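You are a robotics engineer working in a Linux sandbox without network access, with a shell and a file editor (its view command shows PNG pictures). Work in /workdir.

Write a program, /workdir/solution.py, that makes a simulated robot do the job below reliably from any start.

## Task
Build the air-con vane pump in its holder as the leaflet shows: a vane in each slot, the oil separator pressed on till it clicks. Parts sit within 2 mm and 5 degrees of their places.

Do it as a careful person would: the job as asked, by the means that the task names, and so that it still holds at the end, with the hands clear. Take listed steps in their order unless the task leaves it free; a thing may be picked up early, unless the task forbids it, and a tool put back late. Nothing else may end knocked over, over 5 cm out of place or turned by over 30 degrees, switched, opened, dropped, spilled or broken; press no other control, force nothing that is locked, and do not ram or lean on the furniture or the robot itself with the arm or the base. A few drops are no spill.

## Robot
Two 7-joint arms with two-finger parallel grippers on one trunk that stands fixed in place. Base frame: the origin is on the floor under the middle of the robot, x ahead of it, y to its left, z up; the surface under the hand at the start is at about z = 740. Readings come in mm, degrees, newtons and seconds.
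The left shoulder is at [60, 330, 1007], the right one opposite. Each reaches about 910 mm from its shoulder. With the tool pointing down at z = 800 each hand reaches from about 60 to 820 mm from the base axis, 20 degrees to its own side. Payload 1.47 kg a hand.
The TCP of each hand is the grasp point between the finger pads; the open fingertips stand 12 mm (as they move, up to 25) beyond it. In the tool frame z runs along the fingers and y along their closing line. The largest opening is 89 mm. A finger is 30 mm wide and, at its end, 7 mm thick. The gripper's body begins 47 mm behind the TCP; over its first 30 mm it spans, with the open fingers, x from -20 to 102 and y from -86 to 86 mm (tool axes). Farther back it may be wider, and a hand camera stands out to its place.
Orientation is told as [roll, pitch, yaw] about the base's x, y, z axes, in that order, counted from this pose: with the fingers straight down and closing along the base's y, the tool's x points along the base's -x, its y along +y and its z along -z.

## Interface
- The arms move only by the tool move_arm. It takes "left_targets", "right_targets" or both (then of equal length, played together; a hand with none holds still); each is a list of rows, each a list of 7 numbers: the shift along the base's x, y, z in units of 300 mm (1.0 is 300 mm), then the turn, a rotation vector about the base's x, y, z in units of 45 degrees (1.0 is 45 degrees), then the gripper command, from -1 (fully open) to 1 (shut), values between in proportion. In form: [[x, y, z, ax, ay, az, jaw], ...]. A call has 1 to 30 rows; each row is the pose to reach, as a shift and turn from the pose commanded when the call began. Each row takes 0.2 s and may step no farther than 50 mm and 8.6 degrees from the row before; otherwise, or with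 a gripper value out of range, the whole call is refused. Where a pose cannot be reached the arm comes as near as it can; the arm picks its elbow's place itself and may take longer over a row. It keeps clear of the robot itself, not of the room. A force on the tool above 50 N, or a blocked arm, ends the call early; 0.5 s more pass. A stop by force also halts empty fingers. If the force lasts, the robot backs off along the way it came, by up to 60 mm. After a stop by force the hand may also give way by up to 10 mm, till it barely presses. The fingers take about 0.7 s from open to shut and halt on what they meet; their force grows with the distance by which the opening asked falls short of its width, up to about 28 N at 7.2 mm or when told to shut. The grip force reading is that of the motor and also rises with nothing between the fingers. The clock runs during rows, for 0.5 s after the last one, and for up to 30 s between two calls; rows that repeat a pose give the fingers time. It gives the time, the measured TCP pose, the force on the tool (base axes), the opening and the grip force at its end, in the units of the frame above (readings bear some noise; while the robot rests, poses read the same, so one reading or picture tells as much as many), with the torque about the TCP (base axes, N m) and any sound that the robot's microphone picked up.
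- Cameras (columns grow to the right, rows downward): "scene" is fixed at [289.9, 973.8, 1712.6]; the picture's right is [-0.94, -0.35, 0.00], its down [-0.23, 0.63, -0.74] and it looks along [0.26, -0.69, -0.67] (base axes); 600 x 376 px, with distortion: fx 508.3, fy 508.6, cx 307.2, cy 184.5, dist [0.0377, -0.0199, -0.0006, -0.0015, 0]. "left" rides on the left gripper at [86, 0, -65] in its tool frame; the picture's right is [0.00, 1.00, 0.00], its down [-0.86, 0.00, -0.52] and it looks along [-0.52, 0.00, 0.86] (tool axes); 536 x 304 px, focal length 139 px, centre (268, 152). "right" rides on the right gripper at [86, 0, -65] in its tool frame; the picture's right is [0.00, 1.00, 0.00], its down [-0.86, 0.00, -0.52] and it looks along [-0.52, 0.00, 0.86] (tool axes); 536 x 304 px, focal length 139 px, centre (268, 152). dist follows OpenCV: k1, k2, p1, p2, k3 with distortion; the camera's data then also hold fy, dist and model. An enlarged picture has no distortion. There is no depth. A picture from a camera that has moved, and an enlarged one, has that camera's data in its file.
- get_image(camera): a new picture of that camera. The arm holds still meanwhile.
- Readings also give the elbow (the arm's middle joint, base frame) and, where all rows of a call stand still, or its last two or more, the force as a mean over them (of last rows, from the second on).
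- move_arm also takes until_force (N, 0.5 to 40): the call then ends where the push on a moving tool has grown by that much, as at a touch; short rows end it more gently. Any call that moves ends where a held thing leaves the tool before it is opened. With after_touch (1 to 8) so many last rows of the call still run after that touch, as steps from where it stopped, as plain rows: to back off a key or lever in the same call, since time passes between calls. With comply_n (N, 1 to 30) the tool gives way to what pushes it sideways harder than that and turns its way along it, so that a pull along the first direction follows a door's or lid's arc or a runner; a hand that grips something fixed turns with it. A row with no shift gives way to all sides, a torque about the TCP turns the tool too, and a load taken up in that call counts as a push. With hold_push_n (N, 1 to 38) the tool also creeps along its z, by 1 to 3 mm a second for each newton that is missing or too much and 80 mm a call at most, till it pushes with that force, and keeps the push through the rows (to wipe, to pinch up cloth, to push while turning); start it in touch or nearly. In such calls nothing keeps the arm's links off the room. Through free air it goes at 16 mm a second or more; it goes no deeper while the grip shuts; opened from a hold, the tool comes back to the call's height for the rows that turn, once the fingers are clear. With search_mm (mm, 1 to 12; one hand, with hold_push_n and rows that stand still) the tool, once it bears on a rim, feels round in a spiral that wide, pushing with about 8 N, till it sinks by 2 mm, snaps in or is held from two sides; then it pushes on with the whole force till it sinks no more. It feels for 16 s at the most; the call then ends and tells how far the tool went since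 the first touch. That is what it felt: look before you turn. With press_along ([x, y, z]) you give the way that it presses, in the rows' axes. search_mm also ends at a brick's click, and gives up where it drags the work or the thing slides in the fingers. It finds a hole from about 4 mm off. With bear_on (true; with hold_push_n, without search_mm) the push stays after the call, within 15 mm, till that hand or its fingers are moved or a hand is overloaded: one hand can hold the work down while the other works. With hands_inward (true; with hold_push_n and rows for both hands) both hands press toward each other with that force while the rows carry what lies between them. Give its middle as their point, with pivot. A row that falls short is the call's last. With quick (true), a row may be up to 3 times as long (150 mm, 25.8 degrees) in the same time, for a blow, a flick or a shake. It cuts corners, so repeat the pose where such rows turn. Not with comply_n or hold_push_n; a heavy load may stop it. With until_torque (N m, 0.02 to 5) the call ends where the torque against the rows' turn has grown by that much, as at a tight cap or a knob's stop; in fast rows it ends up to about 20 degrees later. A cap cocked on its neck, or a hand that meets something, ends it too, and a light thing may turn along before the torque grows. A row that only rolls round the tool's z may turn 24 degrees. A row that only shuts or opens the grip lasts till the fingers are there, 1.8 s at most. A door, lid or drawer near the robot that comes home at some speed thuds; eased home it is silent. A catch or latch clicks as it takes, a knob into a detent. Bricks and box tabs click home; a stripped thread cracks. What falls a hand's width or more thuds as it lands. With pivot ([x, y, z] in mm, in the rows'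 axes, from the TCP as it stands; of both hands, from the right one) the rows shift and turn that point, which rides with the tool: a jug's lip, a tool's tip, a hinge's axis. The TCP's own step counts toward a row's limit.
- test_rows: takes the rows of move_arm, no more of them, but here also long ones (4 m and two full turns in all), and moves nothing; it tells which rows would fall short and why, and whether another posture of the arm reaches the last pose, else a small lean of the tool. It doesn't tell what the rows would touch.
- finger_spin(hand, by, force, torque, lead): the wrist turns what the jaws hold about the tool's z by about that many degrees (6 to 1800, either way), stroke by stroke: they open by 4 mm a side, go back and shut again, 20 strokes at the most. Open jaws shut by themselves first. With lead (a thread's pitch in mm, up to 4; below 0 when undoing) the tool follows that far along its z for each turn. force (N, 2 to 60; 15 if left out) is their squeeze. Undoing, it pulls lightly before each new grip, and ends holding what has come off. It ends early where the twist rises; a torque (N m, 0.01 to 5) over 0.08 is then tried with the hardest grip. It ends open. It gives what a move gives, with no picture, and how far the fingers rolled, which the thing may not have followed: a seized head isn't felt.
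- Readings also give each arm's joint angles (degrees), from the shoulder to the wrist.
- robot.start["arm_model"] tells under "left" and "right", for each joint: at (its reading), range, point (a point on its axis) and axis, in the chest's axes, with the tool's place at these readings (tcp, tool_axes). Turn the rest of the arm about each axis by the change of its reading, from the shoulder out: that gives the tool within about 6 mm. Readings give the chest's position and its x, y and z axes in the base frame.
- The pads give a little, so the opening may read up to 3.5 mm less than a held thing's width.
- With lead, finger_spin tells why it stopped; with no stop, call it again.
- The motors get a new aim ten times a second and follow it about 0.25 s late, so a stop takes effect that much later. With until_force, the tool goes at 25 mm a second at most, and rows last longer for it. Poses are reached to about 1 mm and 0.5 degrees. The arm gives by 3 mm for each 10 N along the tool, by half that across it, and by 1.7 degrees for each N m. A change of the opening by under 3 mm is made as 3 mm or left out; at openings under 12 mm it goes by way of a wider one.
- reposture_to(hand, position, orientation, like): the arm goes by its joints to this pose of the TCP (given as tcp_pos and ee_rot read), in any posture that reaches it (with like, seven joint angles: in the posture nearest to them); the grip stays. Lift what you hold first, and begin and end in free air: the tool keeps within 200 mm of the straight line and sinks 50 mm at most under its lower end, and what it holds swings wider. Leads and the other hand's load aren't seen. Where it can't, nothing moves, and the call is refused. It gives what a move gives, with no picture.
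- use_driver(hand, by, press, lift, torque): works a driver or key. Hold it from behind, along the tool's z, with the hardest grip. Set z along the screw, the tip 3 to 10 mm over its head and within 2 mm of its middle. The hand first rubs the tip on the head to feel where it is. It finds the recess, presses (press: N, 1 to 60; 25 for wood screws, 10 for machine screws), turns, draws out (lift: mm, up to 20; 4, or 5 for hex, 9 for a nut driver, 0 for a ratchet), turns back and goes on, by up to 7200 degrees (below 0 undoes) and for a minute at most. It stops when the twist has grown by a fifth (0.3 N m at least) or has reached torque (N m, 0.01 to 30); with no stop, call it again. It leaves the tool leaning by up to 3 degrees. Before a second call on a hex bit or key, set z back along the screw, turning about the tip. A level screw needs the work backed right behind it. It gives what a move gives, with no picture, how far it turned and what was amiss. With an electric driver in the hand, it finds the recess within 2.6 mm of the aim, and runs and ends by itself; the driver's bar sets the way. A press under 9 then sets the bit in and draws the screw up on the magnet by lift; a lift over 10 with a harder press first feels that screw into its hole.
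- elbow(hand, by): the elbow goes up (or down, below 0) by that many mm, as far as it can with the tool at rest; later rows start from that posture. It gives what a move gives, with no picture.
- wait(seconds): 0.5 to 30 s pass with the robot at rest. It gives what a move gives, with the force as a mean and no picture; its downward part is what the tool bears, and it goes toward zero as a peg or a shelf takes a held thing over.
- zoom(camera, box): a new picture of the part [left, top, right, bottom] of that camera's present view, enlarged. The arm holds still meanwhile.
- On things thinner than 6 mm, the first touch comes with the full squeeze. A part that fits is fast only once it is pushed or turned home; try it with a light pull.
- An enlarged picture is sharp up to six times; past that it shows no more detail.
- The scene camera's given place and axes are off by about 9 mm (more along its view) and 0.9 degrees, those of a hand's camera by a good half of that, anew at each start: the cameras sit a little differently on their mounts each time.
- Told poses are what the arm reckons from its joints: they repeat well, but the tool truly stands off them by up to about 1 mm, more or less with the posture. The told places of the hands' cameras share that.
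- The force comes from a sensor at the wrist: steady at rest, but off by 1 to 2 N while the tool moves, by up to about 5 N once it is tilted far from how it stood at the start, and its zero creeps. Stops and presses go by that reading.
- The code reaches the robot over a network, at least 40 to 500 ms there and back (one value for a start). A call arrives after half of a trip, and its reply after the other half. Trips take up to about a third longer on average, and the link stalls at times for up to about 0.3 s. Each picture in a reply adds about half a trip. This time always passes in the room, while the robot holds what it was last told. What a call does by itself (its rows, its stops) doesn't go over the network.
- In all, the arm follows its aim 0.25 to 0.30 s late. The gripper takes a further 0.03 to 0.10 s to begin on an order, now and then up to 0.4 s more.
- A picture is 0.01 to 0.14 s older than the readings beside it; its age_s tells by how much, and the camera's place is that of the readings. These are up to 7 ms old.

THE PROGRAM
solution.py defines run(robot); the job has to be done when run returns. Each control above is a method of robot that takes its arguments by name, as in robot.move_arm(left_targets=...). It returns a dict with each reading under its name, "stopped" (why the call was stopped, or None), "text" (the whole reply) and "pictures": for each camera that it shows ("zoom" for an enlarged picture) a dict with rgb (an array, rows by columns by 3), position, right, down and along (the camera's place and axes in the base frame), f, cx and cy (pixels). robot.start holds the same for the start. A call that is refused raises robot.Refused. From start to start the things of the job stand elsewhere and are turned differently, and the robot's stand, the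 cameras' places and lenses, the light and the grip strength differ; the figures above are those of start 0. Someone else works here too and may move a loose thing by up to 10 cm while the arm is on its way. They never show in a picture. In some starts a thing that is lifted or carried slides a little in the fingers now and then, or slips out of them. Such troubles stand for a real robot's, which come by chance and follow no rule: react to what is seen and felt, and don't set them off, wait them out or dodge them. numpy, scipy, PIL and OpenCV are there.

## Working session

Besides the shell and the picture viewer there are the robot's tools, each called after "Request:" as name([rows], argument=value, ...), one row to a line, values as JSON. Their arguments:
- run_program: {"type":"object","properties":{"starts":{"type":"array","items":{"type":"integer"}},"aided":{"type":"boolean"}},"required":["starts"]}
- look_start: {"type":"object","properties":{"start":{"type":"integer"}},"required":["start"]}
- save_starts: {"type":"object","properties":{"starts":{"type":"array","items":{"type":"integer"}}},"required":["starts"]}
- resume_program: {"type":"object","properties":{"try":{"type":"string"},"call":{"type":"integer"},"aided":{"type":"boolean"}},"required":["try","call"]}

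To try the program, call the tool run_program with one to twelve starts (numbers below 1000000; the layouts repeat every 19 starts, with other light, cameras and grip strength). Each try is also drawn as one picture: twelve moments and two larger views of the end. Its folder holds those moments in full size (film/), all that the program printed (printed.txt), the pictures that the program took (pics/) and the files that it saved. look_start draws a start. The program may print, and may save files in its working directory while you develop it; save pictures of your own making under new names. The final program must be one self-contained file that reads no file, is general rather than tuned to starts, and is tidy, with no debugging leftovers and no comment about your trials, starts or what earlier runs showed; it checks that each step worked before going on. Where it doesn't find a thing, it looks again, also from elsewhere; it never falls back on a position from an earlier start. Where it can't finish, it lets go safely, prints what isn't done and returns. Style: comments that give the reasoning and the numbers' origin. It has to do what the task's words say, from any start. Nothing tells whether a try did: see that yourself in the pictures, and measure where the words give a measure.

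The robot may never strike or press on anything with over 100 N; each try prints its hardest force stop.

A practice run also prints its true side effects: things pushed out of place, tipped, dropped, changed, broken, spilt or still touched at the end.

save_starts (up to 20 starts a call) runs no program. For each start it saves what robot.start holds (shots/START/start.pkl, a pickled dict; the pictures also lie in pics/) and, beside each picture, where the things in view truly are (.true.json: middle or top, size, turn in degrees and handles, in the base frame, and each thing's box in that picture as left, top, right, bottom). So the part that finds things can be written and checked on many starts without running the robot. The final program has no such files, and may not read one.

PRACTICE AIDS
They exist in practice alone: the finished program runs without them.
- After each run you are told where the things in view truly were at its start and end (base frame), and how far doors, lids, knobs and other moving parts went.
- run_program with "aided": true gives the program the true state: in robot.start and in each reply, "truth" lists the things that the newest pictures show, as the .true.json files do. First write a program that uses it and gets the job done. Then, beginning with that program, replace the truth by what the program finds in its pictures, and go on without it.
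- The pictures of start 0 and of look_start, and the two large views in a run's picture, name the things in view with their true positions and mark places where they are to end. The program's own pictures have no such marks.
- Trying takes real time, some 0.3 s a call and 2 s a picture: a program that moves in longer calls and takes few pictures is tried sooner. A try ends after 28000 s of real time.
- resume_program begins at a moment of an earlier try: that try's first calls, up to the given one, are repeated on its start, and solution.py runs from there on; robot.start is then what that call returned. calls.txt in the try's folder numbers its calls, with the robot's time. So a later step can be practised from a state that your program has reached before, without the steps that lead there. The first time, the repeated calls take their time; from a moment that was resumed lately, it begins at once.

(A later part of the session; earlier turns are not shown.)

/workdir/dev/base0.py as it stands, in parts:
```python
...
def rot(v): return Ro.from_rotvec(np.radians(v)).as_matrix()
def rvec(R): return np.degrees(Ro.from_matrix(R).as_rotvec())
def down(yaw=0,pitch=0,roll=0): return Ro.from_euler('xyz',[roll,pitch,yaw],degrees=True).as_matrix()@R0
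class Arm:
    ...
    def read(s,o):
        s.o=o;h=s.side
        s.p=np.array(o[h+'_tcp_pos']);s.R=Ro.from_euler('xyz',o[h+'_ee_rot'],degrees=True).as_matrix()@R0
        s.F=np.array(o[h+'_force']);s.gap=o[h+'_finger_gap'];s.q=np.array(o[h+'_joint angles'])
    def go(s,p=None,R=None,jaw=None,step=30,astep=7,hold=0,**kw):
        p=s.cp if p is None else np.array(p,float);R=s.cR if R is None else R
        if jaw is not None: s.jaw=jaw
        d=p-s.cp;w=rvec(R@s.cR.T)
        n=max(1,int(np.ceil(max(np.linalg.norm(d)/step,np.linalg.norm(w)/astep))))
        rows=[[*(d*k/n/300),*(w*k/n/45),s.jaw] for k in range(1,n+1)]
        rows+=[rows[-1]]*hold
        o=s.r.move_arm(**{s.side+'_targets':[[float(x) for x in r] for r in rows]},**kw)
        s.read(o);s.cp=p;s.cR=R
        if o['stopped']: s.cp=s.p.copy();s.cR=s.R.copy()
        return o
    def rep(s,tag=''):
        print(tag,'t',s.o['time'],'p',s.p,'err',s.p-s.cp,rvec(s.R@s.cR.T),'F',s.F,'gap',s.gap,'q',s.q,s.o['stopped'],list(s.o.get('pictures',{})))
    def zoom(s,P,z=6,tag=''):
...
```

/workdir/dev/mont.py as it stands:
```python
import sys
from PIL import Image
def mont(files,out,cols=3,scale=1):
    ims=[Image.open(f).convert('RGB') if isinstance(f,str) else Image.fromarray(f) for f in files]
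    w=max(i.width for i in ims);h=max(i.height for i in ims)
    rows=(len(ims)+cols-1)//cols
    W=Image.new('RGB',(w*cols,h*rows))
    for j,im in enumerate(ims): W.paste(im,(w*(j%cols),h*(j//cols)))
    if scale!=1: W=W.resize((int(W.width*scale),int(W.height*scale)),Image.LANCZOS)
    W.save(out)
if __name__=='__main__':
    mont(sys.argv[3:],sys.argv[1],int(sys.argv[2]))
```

```bash
cd /workdir; cut -c1-170 runs/003_start8/printed.txt | head -75; cat runs/003_start8/calls.txt | head -12; ls runs/003_start8/pics
```

```text
<class 'list'> [{'name': 'dowel pin', 'centre': [577.0, 55.0, 779.0], 'size': [6.0, 6.0, 54.0], 'yaw': -90.0, 'tilt': 0, 'foot_top_z': [752.0, 806.0]}, {'name': 'dowel pi
a t 2.7 p [399.4 329.8 999.4] err [-0.6 -0.2 -0.6] [-0.24  0.21 -0.1 ] F [-0.3  0.   0.2] gap 88.8 q [  22.4  -28.2  -19.1  136.6   -9.1   70.7 -141.6] None []
time: 2.7
left_tcp_pos: [399.4, 329.8, 999.4]
left_ee_rot: [-0.1, 0.3, 29.9]
left_force: [-0.3, 0.0, 0.2]
left_wrist_torque: [-0.01, -0.03, 0.0]
left_finger_gap: 88.8
left_gripper_force: 0.1
left_joint angles: [22.4, -28.2, -19.1, 136.6, -9.1, 70.7, -141.6]
left_elbow: [-21.1, 382.0, 1289.0]
right_tcp_pos: [376.6, -269.3, 1127.9]
right_ee_rot: [-0.1, -0.1, 0.0]
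right_force: [0.1, -0.4, 0.1]
right_wrist_torque: [0.05, 0.03, 0.0]
right_finger_gap: 88.8
right_gripper_force: 0.1
right_joint angles: [73.8, -42.5, -38.1, 115.7, -25.2, 99.1, -140.5]
right_elbow: [43.8, -499.9, 1251.1]
left joints allow a turn about the tool's z of: [100.0, -360.0]
chest position: [0.0, 0.0, 1007.1]
chest axes: [[1.0, 0.0, 0.0], [0.0, 1.0, 0.0], [0.0, 0.0, 1.0]]
a t 5.0 p [ 419.5 -280.2  949.3] err [-0.5 -0.2 -0.7] [-0.21  0.24  0.1 ] F [-0.1 -0.1  0.1] gap 88.8 q [  68.1  -33.7  -53.   137.8  -28.8   67.3 -117.7] None []
 t 6.9 p [ 379.5 -250.1  799.8] err [-0.5 -0.1 -0.2] [-0.14 -0.04  0.1 ] F [ 0.3 -0.3  0.3] gap 88.8 q [  78.2  -17.1  -68.6  155.9  -29.6   34.1 -114.4] None []
gap t 8.7 p [ 379.4 -250.2  775.1] err [-0.6 -0.2  0.1] [-0.05 -0.09  0.1 ] F [0.1 0.  0. ] gap 88.8 q [  89.2   -9.2  -79.1  157.2  -21.2   26.  -120.8] None []
touch t 12.0 p [ 380.1 -249.5  752.5] err [0. 0. 0.] [0. 0. 0.] F [0.  0.2 0. ] gap 88.8 q [ 121.4   -9.5 -112.4  156.9  -25.    21.3 -118. ] stopped in row 13 (right han
   wait t 13.2 p [ 380.1 -249.6  752.5] err [ 0.  -0.1  0. ] [0. 0. 0.] F [-0.1  0.1 -0.1] gap 88.8 q [ 121.3   -9.4 -112.4  156.9  -25.    21.2 -118. ] None []
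   up t 14.2 p [ 379.1 -249.7  774.6] err [-0.9  0.3 -0.4] [-0.09  0.05  0.1 ] F [ 0.1  0.4 -0.1] gap 88.8 q [  91.7  -10.4  -82.   157.   -23.9   26.5 -118.7] None []
gap t 16.1 p [ 379.3 -250.2  774.6] err [-0.7 -0.2 -0.4] [-0.12  0.19  0.1 ] F [-0.2 -0.2  0.2] gap 69.9 q [  91.9  -10.4  -82.3  156.9  -23.9   26.6 -118.8] None []
touch t 18.9 p [ 379.7 -250.9  758.2] err [0. 0. 0.] [0. 0. 0.] F [-0.1 -0.6  0. ] gap 72.5 q [ 114.    -8.5 -104.6  157.   -22.3   22.4 -120. ] stopped in row 10 (right 
time: 18.9
left_tcp_pos: [399.7, 329.7, 999.9]
left_ee_rot: [0.0, 0.2, 29.8]
left_force: [0.3, 0.4, 0.2]
left_wrist_torque: [-0.06, 0.03, -0.01]
left_finger_gap: 88.8
left_gripper_force: 0.0
left_joint angles: [22.4, -28.2, -19.0, 136.6, -9.2, 70.7, -141.6]
left_elbow: [-21.1, 382.0, 1289.0]
right_tcp_pos: [379.7, -250.9, 758.2]
right_ee_rot: [-0.1, 0.0, -29.9]
right_force: [-0.1, -0.6, 0.0]
right_wrist_torque: [0.04, -0.01, 0.01]
right_finger_gap: 72.5
right_gripper_force: 0.5
right_joint angles: [114.0, -8.5, -104.6, 157.0, -22.3, 22.4, -120.0]
right_elbow: [128.9, -360.9, 1295.0]
right joints allow a turn about the tool's z of: [310.0, -80.0]
chest position: [0.1, -0.1, 1007.1]
chest axes: [[1.0, 0.0, -0.0001], [0.0, 1.0, 0.0001], [0.0001, -0.0001, 1.0]]
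stopped in row 10 (right hand): the force on the tool changed by as much as was asked; the commanded pose now lies on the row's line, as far along as the tool got
   wait t 20.1 p [ 380.2 -249.9  759. ] err [0.5 1.  0.8] [-0.05 -0.09  0.1 ] F [-0.7  0.6  3. ] gap 69.7 q [ 113.9   -8.5 -104.3  157.   -22.3   22.4 -120.1] None []
   up t 21.1 p [ 380.4 -249.3  776. ] err [0.4 0.7 1. ] [-0.1  -0.17  0.1 ] F [0.  0.3 0.2] gap 69.2 q [  90.7   -9.9  -80.7  156.8  -22.9   26.5 -119.4] None []
gap t 23.0 p [ 380.1 -249.5  775.5] err [0.1 0.5 0.5] [-0.05 -0.09  0.1 ] F [-0.4  0.  -0.1] gap 55.2 q [  91.    -9.8  -81.1  156.8  -22.7   26.5 -119.6] None []
touch t 25.4 p [ 380.3 -249.7  762.2] err [0. 0. 0.] [0. 0. 0.] F [-1.2 -0.4  2.2] gap 55.2 q [ 110.6   -6.8 -100.2  157.2  -18.1   22.6 -123. ] stopped in row 8 (right h
   wait t 26.7 p [ 380.3 -249.6  762.2] err [0.  0.1 0. ] [0. 0. 0.] F [-0.4 -1.   2. ] gap 55.2 q [ 110.6   -6.8 -100.1  157.2  -18.    22.5 -123. ] None []
   up t 27.6 p [ 379.6 -249.6  775.2] err [-0.4  0.4  0.2] [-0.05 -0.09 -0.  ] F [0.  0.3 0.1] gap 55.2 q [  88.    -8.2  -77.5  157.3  -19.2   25.7 -122.1] None []
gap t 29.6 p [ 379.7 -249.7  775.2] err [-0.3  0.3  0.2] [0. 0. 0.] F [-0.1  0.1 -0.1] gap 40.0 q [  88.2   -8.2  -77.7  157.2  -19.1   25.8 -122.2] None []
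touch t 31.8 p [ 379.3 -249.4  764.2] err [0. 0. 0.] [0. 0. 0.] F [-2.1  0.3  3.7] gap 40.0 q [ 107.7   -3.8  -95.7  157.7  -10.4   22.3 -128.6] stopped in row 7 (right h
   wait t 33.0 p [ 379.3 -249.4  764.2] err [0. 0. 0.] [0. 0. 0.] F [-1.8  0.2  3.5] gap 40.0 q [ 107.7   -3.9  -95.6  157.7  -10.4   22.3 -128.6] None []
   up t 34.0 p [ 380.4 -250.7  774.7] err [ 0.4 -0.7 -0.3] [ 0.   0.  -0.1] F [-0.1 -0.1 -0.1] gap 40.0 q [  77.7   -4.5  -65.8  157.5  -10.3   24.6 -128.8] None []
gap t 35.9 p [ 380.6 -250.5  774.9] err [ 0.6 -0.5 -0.1] [ 0.   0.  -0.2] F [-0.1 -0.2  0.2] gap 28.3 q [  78.    -4.5  -66.   157.4  -10.3   24.7 -128.7] None []
touch t 38.0 p [ 380.2 -250.4  764.9] err [0. 0. 0.] [0. 0. 0.] F [-0.1  0.1  0.7] gap 28.3 q [  81.1    0.5  -66.9  157.7    0.8   22.1 -136.7] stopped in row 7 (right h
   wait t 39.2 p [ 380.3 -250.5  764.9] err [ 0.1 -0.1  0. ] [0. 0. 0.] F [-0.4  0.2  0.7] gap 28.3 q [  81.1    0.5  -66.9  157.7    0.8   22.1 -136.7] None []
   up t 40.2 p [ 380.1 -250.4  775.2] err [ 0.1 -0.4  0.2] [-0.05 -0.09  0.  ] F [-0.5 -0.2  0.2] gap 28.1 q [  78.6   -5.   -66.7  157.5  -11.4   24.8 -127.8] None []
gap t 42.1 p [ 380.2 -250.4  775.2] err [ 0.2 -0.4  0.2] [0. 0. 0.] F [-0.1 -0.2  0.4] gap 14.5 q [  78.6   -5.   -66.8  157.5  -11.3   24.9 -127.9] None []
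touch t 44.3 p [ 380.1 -250.1  765.1] err [0. 0. 0.] [0. 0. 0.] F [-0.5 -0.4  1. ] gap 14.0 q [  82.6    0.3  -68.4  157.7    0.3   22.2 -136.3] stopped in row 7 (right h
   wait t 45.5 p [ 380.3 -250.   765.1] err [0.2 0.1 0. ] [ 0.  -0.  -0.1] F [-0.2 -0.2  0.3] gap 14.0 q [  82.6    0.3  -68.4  157.8    0.3   22.1 -136.3] None []
   up t 46.5 p [ 379.9 -249.7  774.4] err [-0.1  0.3 -0.6] [-0.05 -0.09 -0.1 ] F [-0.5 -0.2 -0.2] gap 14.0 q [  79.9   -5.   -68.   157.6  -11.6   24.7 -127.5] None []
gap t 48.5 p [ 380.1 -249.6  774.8] err [ 0.1  0.4 -0.2] [ 0.  -0.  -0.1] F [-0.2 -0.2 -0.2] gap 6.4 q [  79.8   -5.1  -67.9  157.5  -11.7   24.8 -127.6] None []
touch t 50.6 p [ 380.1 -250.4  764.7] err [0. 0. 0.] [0. 0. 0.] F [-0.4  0.1  0.8] gap 6.4 q [  84.     0.4  -69.8  157.8    0.7   22.  -136.6] stopped in row 7 (right ha
   wait t 51.8 p [ 380.1 -250.4  764.7] err [0. 0. 0.] [0. 0. 0.] F [-0.3  0.1  0.7] gap 6.4 q [  83.9    0.4  -69.8  157.8    0.6   22.  -136.5] None []
   up t 53.0 p [ 380.4 -249.6  775.4] err [0.4 0.4 0.4] [ 0.04 -0.14  0.  ] F [ 0.3 -0.2  0.4] gap 6.4 q [  84.    -6.4  -72.7  157.4  -14.9   25.1 -125.2] None []
gap t 54.9 p [ 380.2 -249.4  775.4] err [0.2 0.6 0.4] [ 0.04 -0.14  0.  ] F [-0.1 -0.3  0.1] gap 0.0 q [  83.9   -6.4  -72.6  157.4  -14.9   25.2 -125.2] None []
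touch t 57.2 p [ 379.7 -249.6  764.4] err [0. 0. 0.] [0. 0. 0.] F [ 0.  -0.4  0.1] gap 0.0 q [  92.8    1.3  -78.   157.8    3.    22.  -138.1] stopped in row 7 (right ha
1 2.7 s move_arm
2 5.0 s move_arm
3 6.9 s move_arm
4 8.7 s move_arm
5 12.0 s move_arm
6 13.2 s wait
7 14.2 s move_arm
8 16.1 s move_arm
9 18.9 s move_arm
10 20.1 s wait
11 21.1 s move_arm
12 23.0 s move_arm
000_left.json
000_left.png
000_right.json
000_right.png
000_scene.json
000_scene.png
053_zoom.json
053_zoom.png
```

```bash
cd /workdir; sed -i 's/^        s.read(o)$/        pass/' dev/base0.py; python3 - <<'EOF'
s=open('/workdir/dev/base0.py').read()
s=s.replace("s.read(o);s.cp=p","s.read(o);s.cp=p")
open('/workdir/dev/base0.py','w').write(s)
EOF
cat > dev/e2.py <<'EOF'
def view(A,P,yaw,h,off,z,tag,zmin=860):
    # camera 'off' mm behind P (along the tool's heading), h above it
    R=down(yaw);hd=-R[:,0]
    cam=np.array(P)-hd*off+[0,0,h]
    p=cam-R@[86.3,0,-64.6]
    while np.linalg.norm(rvec(R@A.cR.T))>150: A.go(R=rot([0,0,np.sign(yaw-A.yaw)*100])@A.cR);A.yaw+=np.sign(yaw-A.yaw)*100
    A.yaw=yaw
    A.go(p,R,hold=1);A.read(A.r.wait(seconds=0.5));A.rep(tag)
    A.zoom(P,z,tag)
def run(robot):
    L=Arm(robot,'left');Rr=Arm(robot,'right');L.yaw=0;Rr.yaw=0
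    Rr.go([420,-60,950],down(0),jaw=-1)
    L.go([420,230,980],down(-10))
    L.go([420,230,950],rot([-80,0,0])@down(0));L.rep('L')
    for yaw in [0,-45,-90]:
        Rr.go([420,-60,950],down(yaw),jaw=-1,hold=2);Rr.rep()
        L.zoom(Rr.p+[0,0,70],2.0,'grip%d'%yaw)
    L.zoom(Rr.p+[0,0,0],5,'grip')
    Rr.go(jaw=0.9,hold=5)
    L.zoom(Rr.p+[0,0,0],5,'grip')
    Rr.zoom(Rr.p+[0,0,-10],3,'own')
    Rr.go([420,-60,950],down(0),hold=2)
    L.zoom(Rr.p+[0,0,0],5,'grip')
    Rr.go(jaw=-1,hold=5)
    Rr.zoom(Rr.p+[0,0,-10],2,'own')
    L.go([420,330,980],down(0))
    H=[647,-60,798]
    for yaw,h,off in [(0,150,0),(0,150,100),(0,220,60),(-60,150,60),(-120,150,60),(-180,150,60),(-240,150,60)]:
        view(Rr,H,yaw,h,off,2.8,'head')
    for yaw,h,off in [(-180,130,10),(-90,130,90),(0,130,90)]:
        view(Rr,[538,-10,820],yaw,h+20,off,3.5,'rotor')
    for yaw,h,off in [(0,150,10),(0,150,110),(-90,150,90)]:
        view(Rr,[722,-185,765],yaw,h,off,2.8,'plate') if off>50 else None
    for yaw,h,off in [(-90,130,10),(0,120,100),(-90,120,100)]:
        view(Rr,[699,-311,770],yaw,h,off,5,'sep')
    for yaw,h,off in [(-90,120,0),(-90,120,90),(0,120,90),(0,120,0)]:
        view(Rr,[597,-274,770],yaw,h,off,5,'vane')
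    Rr.go([420,-300,980],down(0))
    for yaw,h,off in [(0,150,0),(0,150,100),(60,150,60),(120,150,60),(180,150,60)]:
        view(L,[636,175,788],yaw,h,off,2.8,'cyl')
    for yaw,h,off in [(90,150,0),(90,150,100),(0,150,100)]:
        view(L,[604,55,785],yaw,h,off,3.5,'pins')
    pickle.dump(L.log+Rr.log,open('log.pkl','wb'))
EOF
grep -n "pass" dev/base0.py; cat dev/base0.py dev/e2.py > solution.py
```

```text
34:        pass
```

Request:
run_program(starts=[8])

```text
start 8: the program ran to its end; ended at 151 s after 100 calls; force stops 0; side effects: none; picture: runs/004_start8/film.png
truly, at the start (base frame, mm): dowel pin middle [577.0, 55.0, 779.0], turned -90.0 degrees; dowel pin middle [632.0, 55.0, 779.0], turned -90.0 degrees; oval-bore cylinder middle [636.0, 175.0, 770.0], turned 45.0 degrees; slotted rotor middle [538.0, -10.0, 799.0], turned -175.0 degrees; sliding vane middle [597.0, -160.0, 770.0], turned -90.0 degrees; sliding vane middle [597.0, -198.0, 770.0], turned -90.0 degrees; sliding vane middle [597.0, -236.0, 770.0], turned -90.0 degrees; sliding vane middle [597.0, -274.0, 770.0], turned -90.0 degrees; sliding vane middle [597.0, -312.0, 770.0], turned -90.0 degrees; compressor rear plate middle [722.0, -185.0, 765.0], turned -90.0 degrees; oil separator middle [699.0, -311.0, 770.0], turned -61.0 degrees; compressor front head middle [647.0, -60.0, 776.0], turned -90.0 degrees
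truly, at the end (base frame, mm): dowel pin middle [577.0, 55.0, 779.0], turned -90.0 degrees; dowel pin middle [632.0, 55.0, 779.0], turned -90.0 degrees; oval-bore cylinder middle [636.0, 175.0, 770.0], turned 45.0 degrees; slotted rotor middle [538.0, -10.0, 799.0], turned -175.0 degrees; sliding vane middle [597.0, -198.0, 770.0], turned -90.0 degrees; sliding vane middle [597.0, -236.0, 770.0], turned -90.0 degrees; sliding vane middle [597.0, -274.0, 770.0], turned -90.0 degrees; sliding vane middle [597.0, -312.0, 770.0], turned -90.0 degrees; compressor rear plate middle [722.0, -185.0, 765.0], turned -90.0 degrees; oil separator middle [699.0, -311.0, 770.0], turned -61.0 degrees; compressor front head middle [647.0, -60.0, 776.0], turned -90.0 degrees; red work board middle [677.0, -60.0, 766.0], turned -90.0 degrees; vane pump leaflet middle [942.0, -60.0, 873.0], turned -90.0 degrees
[-13.3  -0.6   2.5] [-0.1 -0.3 -0.2] F [-0.2 -0.2  0.2] gap 88.8 q [   2.4   20.2    3.9  115.3   -2.2   44.3 -172.2] None []
  zoom vane (304, 536, 3) 694.1 264.5 43.5 mount [ 86.37   0.38 -64.45] [-0.04 -0.08 -0.02]
vane t 112.5 p [ 669.2 -274.4  828.2] err [-14.1  -0.4   2.8] [-0.1 -0.2 -0.2] F [-0.4 -0.1  0.3] gap 88.8 q [   1.9   35.6    4.1   90.7   -3.1   53.7 -172.7] None []
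  zoom vane (304, 536, 3) 694.1 266.5 470.5 mount [ 86.38  -0.01 -64.5 ] [-0.07 -0.02 -0.03]
cyl t 120.7 p [722.3 175.1 873.3] err [ 0.   0.1 -0.1] [-0.2 -0.2  0.1] F [0.2 0.4 0.1] gap 88.8 q [ 165.   -63.1 -119.2   58.   -51.7   82.3 -146.6] None []
  zoom cyl (304, 536, 3) 388.6 266.9 387.7 mount [ 86.57   1.02 -64.91] [-0.07 -0.07  0.02]
cyl t 124.0 p [622.4 174.8 872.8] err [ 0.1 -0.2 -0.6] [-0.1 -0.1 -0. ] F [0.3 0.3 0.1] gap 88.8 q [ 145.5  -49.9 -111.5   93.7  -48.7   71.2 -135.8] None []
  zoom cyl (304, 536, 3) 388.6 267.2 134.4 mount [ 86.59   1.09 -65.05] [-0.05 -0.04 -0.02]
cyl t 128.3 p [649.6 197.3 873.5] err [ 0.45 -0.48  0.1 ] [-0.17  0.1   0.  ] F [0.  0.4 0.2] gap 88.8 q [ 151.4  -45.9 -122.8   88.   -40.2   68.6  -84.1] None []
  zoom cyl (304, 536, 3) 388.5 266.5 215.0 mount [ 85.62   0.7  -64.7 ] [-0.01 -0.14 -0.05]
cyl t 132.7 p [623.3 197.4 872.9] err [ 0.45 -0.38 -0.5 ] [-0.05  0.09  0.1 ] F [0.2 0.2 0.2] gap 88.8 q [ 153.6  -36.1 -130.7   96.7  -30.4   61.6  -27.6] None []
  zoom cyl (304, 536, 3) 388.6 267.7 214.1 mount [ 85.02  -0.19 -64.7 ] [ 0.13 -0.02  0.02]
cyl t 137.2 p [609.7 174.9 872.7] err [ 0.  -0.1 -0.7] [-0.1  0.   0. ] F [0.2 0.5 0. ] gap 88.8 q [ 157.2  -33.1 -133.5   99.1  -27.2   59.7   33.2] None []
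  zoom cyl (304, 536, 3) 388.6 268.6 215.3 mount [ 85.9   -1.19 -64.8 ] [ 0.03  0.04 -0.01]
pins t 142.3 p [603.6 140.9 870.2] err [-0.4 -0.4 -0.2] [-0.1  0.   0. ] F [0.  0.4 0.3] gap 88.8 q [ 151.5  -43.1 -118.5   96.7  -41.1   65.8  -45.5] None []
  zoom pins (304, 536, 3) 485.6 269.6 442.9 mount [ 85.11   0.1  -64.85] [ 0.04 -0.1  -0.02]
pins t 145.6 p [604.3  41.1 870.2] err [ 0.3 -0.2 -0.2] [-0.1  0.   0. ] F [0.3 0.2 0.4] gap 88.8 q [ 167.5  -49.7 -120.9   84.4  -43.8   70.9  -37.9] None []
  zoom pins (304, 536, 3) 485.6 267.1 129.1 mount [ 85.21   0.5  -64.75] [ 0.04 -0.09 -0.02]
pins t 150.8 p [590.7  54.7 870. ] err [ 0.4 -0.3 -0.4] [ 0.2 -0.1 -0.1] F [-0.1  0.3  0.4] gap 88.8 q [ 158.8  -56.1 -107.8   89.   -54.9   76.  -122.2] None []
  zoom pins (304, 536, 3) 485.7 268.0 131.0 mount [ 86.89   0.97 -64.55] [-0.08 -0.13 -0.04]
```

```bash
cd /workdir; cut -c1-175 runs/004_start8/printed.txt | head -62; ls runs/004_start8; python3 dev/mont.py dev/a.png 3 $(ls runs/004_start8/pics/*zoom*.png | sed -n 1,15p); python3 dev/mont.py dev/b.png 3 $(ls runs/004_start8/pics/*zoom*.png | sed -n 16,27p);python3 dev/mont.py dev/c.png 3 $(ls runs/004_start8/pics/*zoom*.png | sed -n 28,40p)
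```

```text
L t 8.3 p [419.7 229.  949.8] err [-0.3 -1.  -0.2] [ 0.1  0.1 -0.2] F [ 1.4 -1.  -0.6] gap 88.8 q [  74.   -89.5  -93.8  144.6  -13.6   51.8 -175.2] None []
 t 9.7 p [419.8 -60.  950.3] err [-0.2  0.   0.3] [-0.1 -0.1  0.1] F [0.1 0.  0. ] gap 88.8 q [  92.4   -4.6  -54.3  122.8   -4.5   60.  -139.6] None []
  zoom grip0 (304, 536, 3) 277.6 368.0 234.8 mount [ 86.65  -0.45 -66.2 ] [-0.11 -0.02 -0.05]
 t 12.6 p [420.2 -60.2 950.2] err [ 0.2 -0.2  0.2] [-0.21 -0.07 -0.2 ] F [-0.2  0.   0.2] gap 88.8 q [ 87.5  -4.  -49.6 122.7  -3.7  60.1 -95. ] None []
  zoom grip-45 (304, 536, 3) 277.6 367.8 234.4 mount [ 86.55  -0.45 -66.2 ] [-0.11 -0.01 -0.05]
 t 15.5 p [420.2 -60.1 950.1] err [ 0.2 -0.1  0.1] [-0.2  0.1  0.1] F [0.  0.2 0. ] gap 88.8 q [ 83.2  -3.5 -45.5 122.6  -3.   60.2 -50.9] None []
  zoom grip-90 (304, 536, 3) 277.6 367.8 234.4 mount [ 86.55  -0.45 -66.2 ] [-0.11 -0.01 -0.05]
  zoom grip (304, 536, 3) 694.1 371.0 364.5 mount [ 86.55  -0.45 -66.2 ] [-0.11 -0.02 -0.05]
  zoom grip (304, 536, 3) 694.1 371.0 364.5 mount [ 86.55  -0.45 -66.2 ] [-0.11 -0.01 -0.05]
  zoom own (304, 536, 3) 416.4 267.9 16.6 mount [ 86.38   0.04 -64.3 ] [-0.06  0.03 -0.03]
  zoom grip (304, 536, 3) 694.1 370.5 365.0 mount [ 86.55  -0.45 -66.2 ] [-0.11 -0.02 -0.05]
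  zoom own (304, 536, 3) 277.6 268.0 61.6 mount [ 86.3    0.15 -64.5 ] [-0.06 -0.05 -0.04]
head t 34.6 p [719.  -59.5 886.6] err [-14.3   0.5   3.2] [ 0.1 -0.1  0. ] F [-0.3  0.  -0.2] gap 88.8 q [  28.9   70.8  -36.    22.1   33.8   90.9 -163.9] None []
  zoom head (304, 536, 3) 388.5 269.8 340.2 mount [ 86.09   0.11 -64.45] [-0.04 -0.07 -0.01]
head t 38.9 p [619.5 -61.  886.5] err [-13.8  -1.    3.1] [ 0.  -0.1  0.1] F [-0.3 -0.1 -0.1] gap 88.8 q [  56.4   41.   -42.9   83.1   29.    67.2 -170.8] None []
  zoom head (304, 536, 3) 388.7 266.0 114.9 mount [ 86.49   0.15 -64.05] [-0.08 -0.08  0.04]
head t 42.0 p [659.4 -60.3 955.8] err [-13.9  -0.3   2.4] [ 0.  -0.1  0. ] F [-0.4 -0.2  0.3] gap 88.8 q [  46.    46.1  -40.1   60.4   28.    82.1 -168.5] None []
  zoom head (304, 536, 3) 388.6 267.4 240.5 mount [ 86.39   0.1  -64.35] [-0.11 -0.07 -0.03]
head t 46.3 p [646.7 -83.6 886.1] err [-13.45  -0.82   2.7 ] [0.04 0.14 0.  ] F [-0.3  0.1  0.2] gap 88.8 q [  55.5   48.1  -50.8   76.6   37.3   72.5 -116.8] None []
  zoom head (304, 536, 3) 388.6 239.2 204.6 mount [ 86.48   0.1  -64.35] [-0.12  0.07 -0.04]
head t 50.6 p [619.8 -83.2 886.4] err [-14.05  -0.42   3.  ] [-0.01 -0.22  0.1 ] F [-0.1 -0.1  0.4] gap 88.8 q [ 66.6  49.9 -63.2  84.6  45.3  73.4 -61.3] None []
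  zoom head (304, 536, 3) 388.5 239.3 235.4 mount [ 86.56   0.11 -64.25] [0.   0.03 0.02]
head t 54.9 p [606.8 -60.4 886. ] err [-13.9  -0.4   2.6] [-0.2  0.  -0.1] F [ 0.  -0.2  0. ] gap 88.8 q [ 72.3  55.6 -71.2  84.3  52.9  77.9  -2. ] None []
  zoom head (304, 536, 3) 388.6 270.0 251.1 mount [ 86.2    0.07 -64.4 ] [0.13 0.09 0.02]
head t 59.2 p [620.  -37.4 885.7] err [-13.85  -0.18   2.3 ] [ 0.   0.  -0.1] F [-0.3 -0.2  0.3] gap 88.8 q [ 70.2  62.9 -76.   76.3  60.2  84.2  59. ] None []
  zoom head (304, 536, 3) 388.7 298.0 233.6 mount [ 86.24  -0.13 -64.4 ] [ 0.05 -0.02 -0.01]
rotor t 63.6 p [448.1 -11.  907.5] err [-13.6  -1.    2.1] [-0.1  0.2 -0.1] F [-0.4 -0.2  0.3] gap 88.8 q [109.3  46.1 -86.4 111.5  48.8  72.9   5.9] None []
  zoom rotor (304, 536, 3) 485.7 272.9 462.7 mount [ 86.27  -0.34 -64.7 ] [ 0.11  0.1  -0.  ]
rotor t 68.7 p [523.9  -6.7 907.7] err [-14.1  -0.4   2.3] [-0.2  0.2 -0.3] F [-0.4  0.1  0.1] gap 88.8 q [ 84.7  38.3 -63.7  96.9  36.5  68.7 -78.1] None []
  zoom rotor (304, 536, 3) 485.6 228.3 158.5 mount [ 86.28   0.02 -64.6 ] [-0.08  0.11 -0.04]
rotor t 73.8 p [520.6 -10.4 908.4] err [-13.7  -0.4   3. ] [-0.2 -0.1 -0.2] F [-0.2 -0.3  0.2] gap 88.8 q [  75.6   28.4  -48.7   99.6   23.4   62.9 -160.4] None []
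  zoom rotor (304, 536, 3) 485.6 265.9 127.0 mount [ 86.19   0.17 -64.35] [-0.04 -0.04  0.01]
plate t 78.3 p [ 684.2 -185.6  853.2] err [-14.1  -0.6   2.8] [-0.2  0.  -0.2] F [-0.2 -0.1  0.2] gap 88.8 q [  27.9   41.6  -21.    79.    15.4   62.2 -175.2] None []
  zoom plate (304, 536, 3) 388.5 265.9 97.7 mount [ 86.3   -0.03 -64.3 ] [-0.12 -0.09  0.03]
plate t 83.4 p [ 708.7 -182.1  853.1] err [-13.3  -0.8   2.7] [-0.1 -0.  -0. ] F [-0.3  0.2  0.2] gap 88.8 q [ 33.5  50.6 -34.1  68.3  27.5  68.9 -90.4] None []
  zoom plate (304, 536, 3) 388.5 238.8 158.0 mount [ 86.79   0.   -64.05] [-0.08  0.    0.01]
sep t 87.4 p [ 685.  -387.9  837.9] err [-14.   -0.6   2.5] [-0.1 -0.  -0. ] F [-0.2 -0.2  0.2] gap 88.8 q [  22.4   44.7  -38.2   83.6   29.4   61.9 -111.8] None []
  zoom sep (304, 536, 3) 694.1 185.5 507.5 mount [ 86.69  -0.1  -64.35] [-0.08  0.04 -0.01]
sep t 92.5 p [ 671.3 -311.3  828. ] err [-14.   -0.3   2.6] [-0.1 -0.   0.1] F [-0.4 -0.1  0.4] gap 88.8 q [  -3.3   35.9    6.4   90.4   -4.8   54.  -175.4] None []
  zoom sep (304, 536, 3) 694.1 266.5 7.0 mount [ 86.1   -0.06 -64.2 ] [-0.05 -0.06  0.02]
sep t 97.7 p [ 685.  -298.1  828.3] err [-14.   -0.8   2.9] [-0.1  0.1 -0. ] F [ 0.1 -0.2  0.3] gap 88.8 q [  9.4  38.8  -8.4  85.7   6.1  56.1 -90.6] None []
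  zoom sep (304, 536, 3) 694.1 205.5 57.5 mount [ 86.39  -0.31 -64.05] [-0.06  0.03  0.03]
vane t 101.0 p [ 583.3 -360.7  827.9] err [-13.7  -0.4   2.5] [-0.2  0.1 -0. ] F [-0.2 -0.7  0.4] gap 88.8 q [  8.   21.  -12.  114.5   5.8  45.2 -97.3] None []
  zoom vane (304, 536, 3) 694.1 176.0 576.0 mount [ 86.38  -0.01 -64.2 ] [-0.04  0.12  0.01]
vane t 104.3 p [ 583.2 -270.5  827.9] err [-13.8  -0.2   2.5] [-0.2  0.1 -0. ] F [-0.4 -0.3  0.2] gap 88.8 q [ 14.8  21.2  -8.8 113.9   4.3  45.3 -86.4] None []
  zoom vane (304, 536, 3) 694.1 204.0 90.5 mount [ 86.38   0.19 -64.3 ] [-0.05  0.09  0.01]
vane t 109.4 p [ 580.  -274.6  827.9] err [-13.3  -0.6   2.5] [-0.1 -0.3 -0.2] F [-0.2 -0.2  0.2] gap 88.8 q [   2.4   20.2    3.9  115.3   -2.2   44.3 -172.2] None []
  zoom vane (304, 536, 3) 694.1 264.5 43.5 mount [ 86.37   0.38 -64.45] [-0.04 -0.08 -0.02]
vane t 112.5 p [ 669.2 -274.4  828.2] err [-14.1  -0.4   2.8] [-0.1 -0.2 -0.2] F [-0.4 -0.1  0.3] gap 88.8 q [   1.9   35.6    4.1   90.7   -3.1   53.7 -172.7] None []
  zoom vane (304, 536, 3) 694.1 266.5 470.5 mount [ 86.38  -0.01 -64.5 ] [-0.07 -0.02 -0.03]
cyl t 120.7 p [722.3 175.1 873.3] err [ 0.   0.1 -0.1] [-0.2 -0.2  0.1] F [0.2 0.4 0.1] gap 88.8 q [ 165.   -63.1 -119.2   58.   -51.7   82.3 -146.6] None []
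  zoom cyl (304, 536, 3) 388.6 266.9 387.7 mount [ 86.57   1.02 -64.91] [-0.07 -0.07  0.02]
cyl t 124.0 p [622.4 174.8 872.8] err [ 0.1 -0.2 -0.6] [-0.1 -0.1 -0. ] F [0.3 0.3 0.1] gap 88.8 q [ 145.5  -49.9 -111.5   93.7  -48.7   71.2 -135.8] None []
  zoom cyl (304, 536, 3) 388.6 267.2 134.4 mount [ 86.59   1.09 -65.05] [-0.05 -0.04 -0.02]
cyl t 128.3 p [649.6 197.3 873.5] err [ 0.45 -0.48  0.1 ] [-0.17  0.1   0.  ] F [0.  0.4 0.2] gap 88.8 q [ 151.4  -45.9 -122.8   88.   -40.2   68.6  -84.1] None []
  zoom cyl (304, 536, 3) 388.5 266.5 215.0 mount [ 85.62   0.7  -64.7 ] [-0.01 -0.14 -0.05]
cyl t 132.7 p [623.3 197.4 872.9] err [ 0.45 -0.38 -0.5 ] [-0.05  0.09  0.1 ] F [0.2 0.2 0.2] gap 88.8 q [ 153.6  -36.1 -130.7   96.7  -30.4   61.6  -27.6] None []
  zoom cyl (304, 536, 3) 388.6 267.7 214.1 mount [ 85.02  -0.19 -64.7 ] [ 0.13 -0.02  0.02]
cyl t 137.2 p [609.7 174.9 872.7] err [ 0.  -0.1 -0.7] [-0.1  0.   0. ] F [0.2 0.5 0. ] gap 88.8 q [ 157.2  -33.1 -133.5   99.1  -27.2   59.7   33.2] None []
  zoom cyl (304, 536, 3) 388.6 268.6 215.3 mount [ 85.9   -1.19 -64.8 ] [ 0.03  0.04 -0.01]
pins t 142.3 p [603.6 140.9 870.2] err [-0.4 -0.4 -0.2] [-0.1  0.   0. ] F [0.  0.4 0.3] gap 88.8 q [ 151.5  -43.1 -118.5   96.7  -41.1   65.8  -45.5] None []
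  zoom pins (304, 536, 3) 485.6 269.6 442.9 mount [ 85.11   0.1  -64.85] [ 0.04 -0.1  -0.02]
calls.txt
film
film.png
log.pkl
pics
printed.txt
solution.py
```

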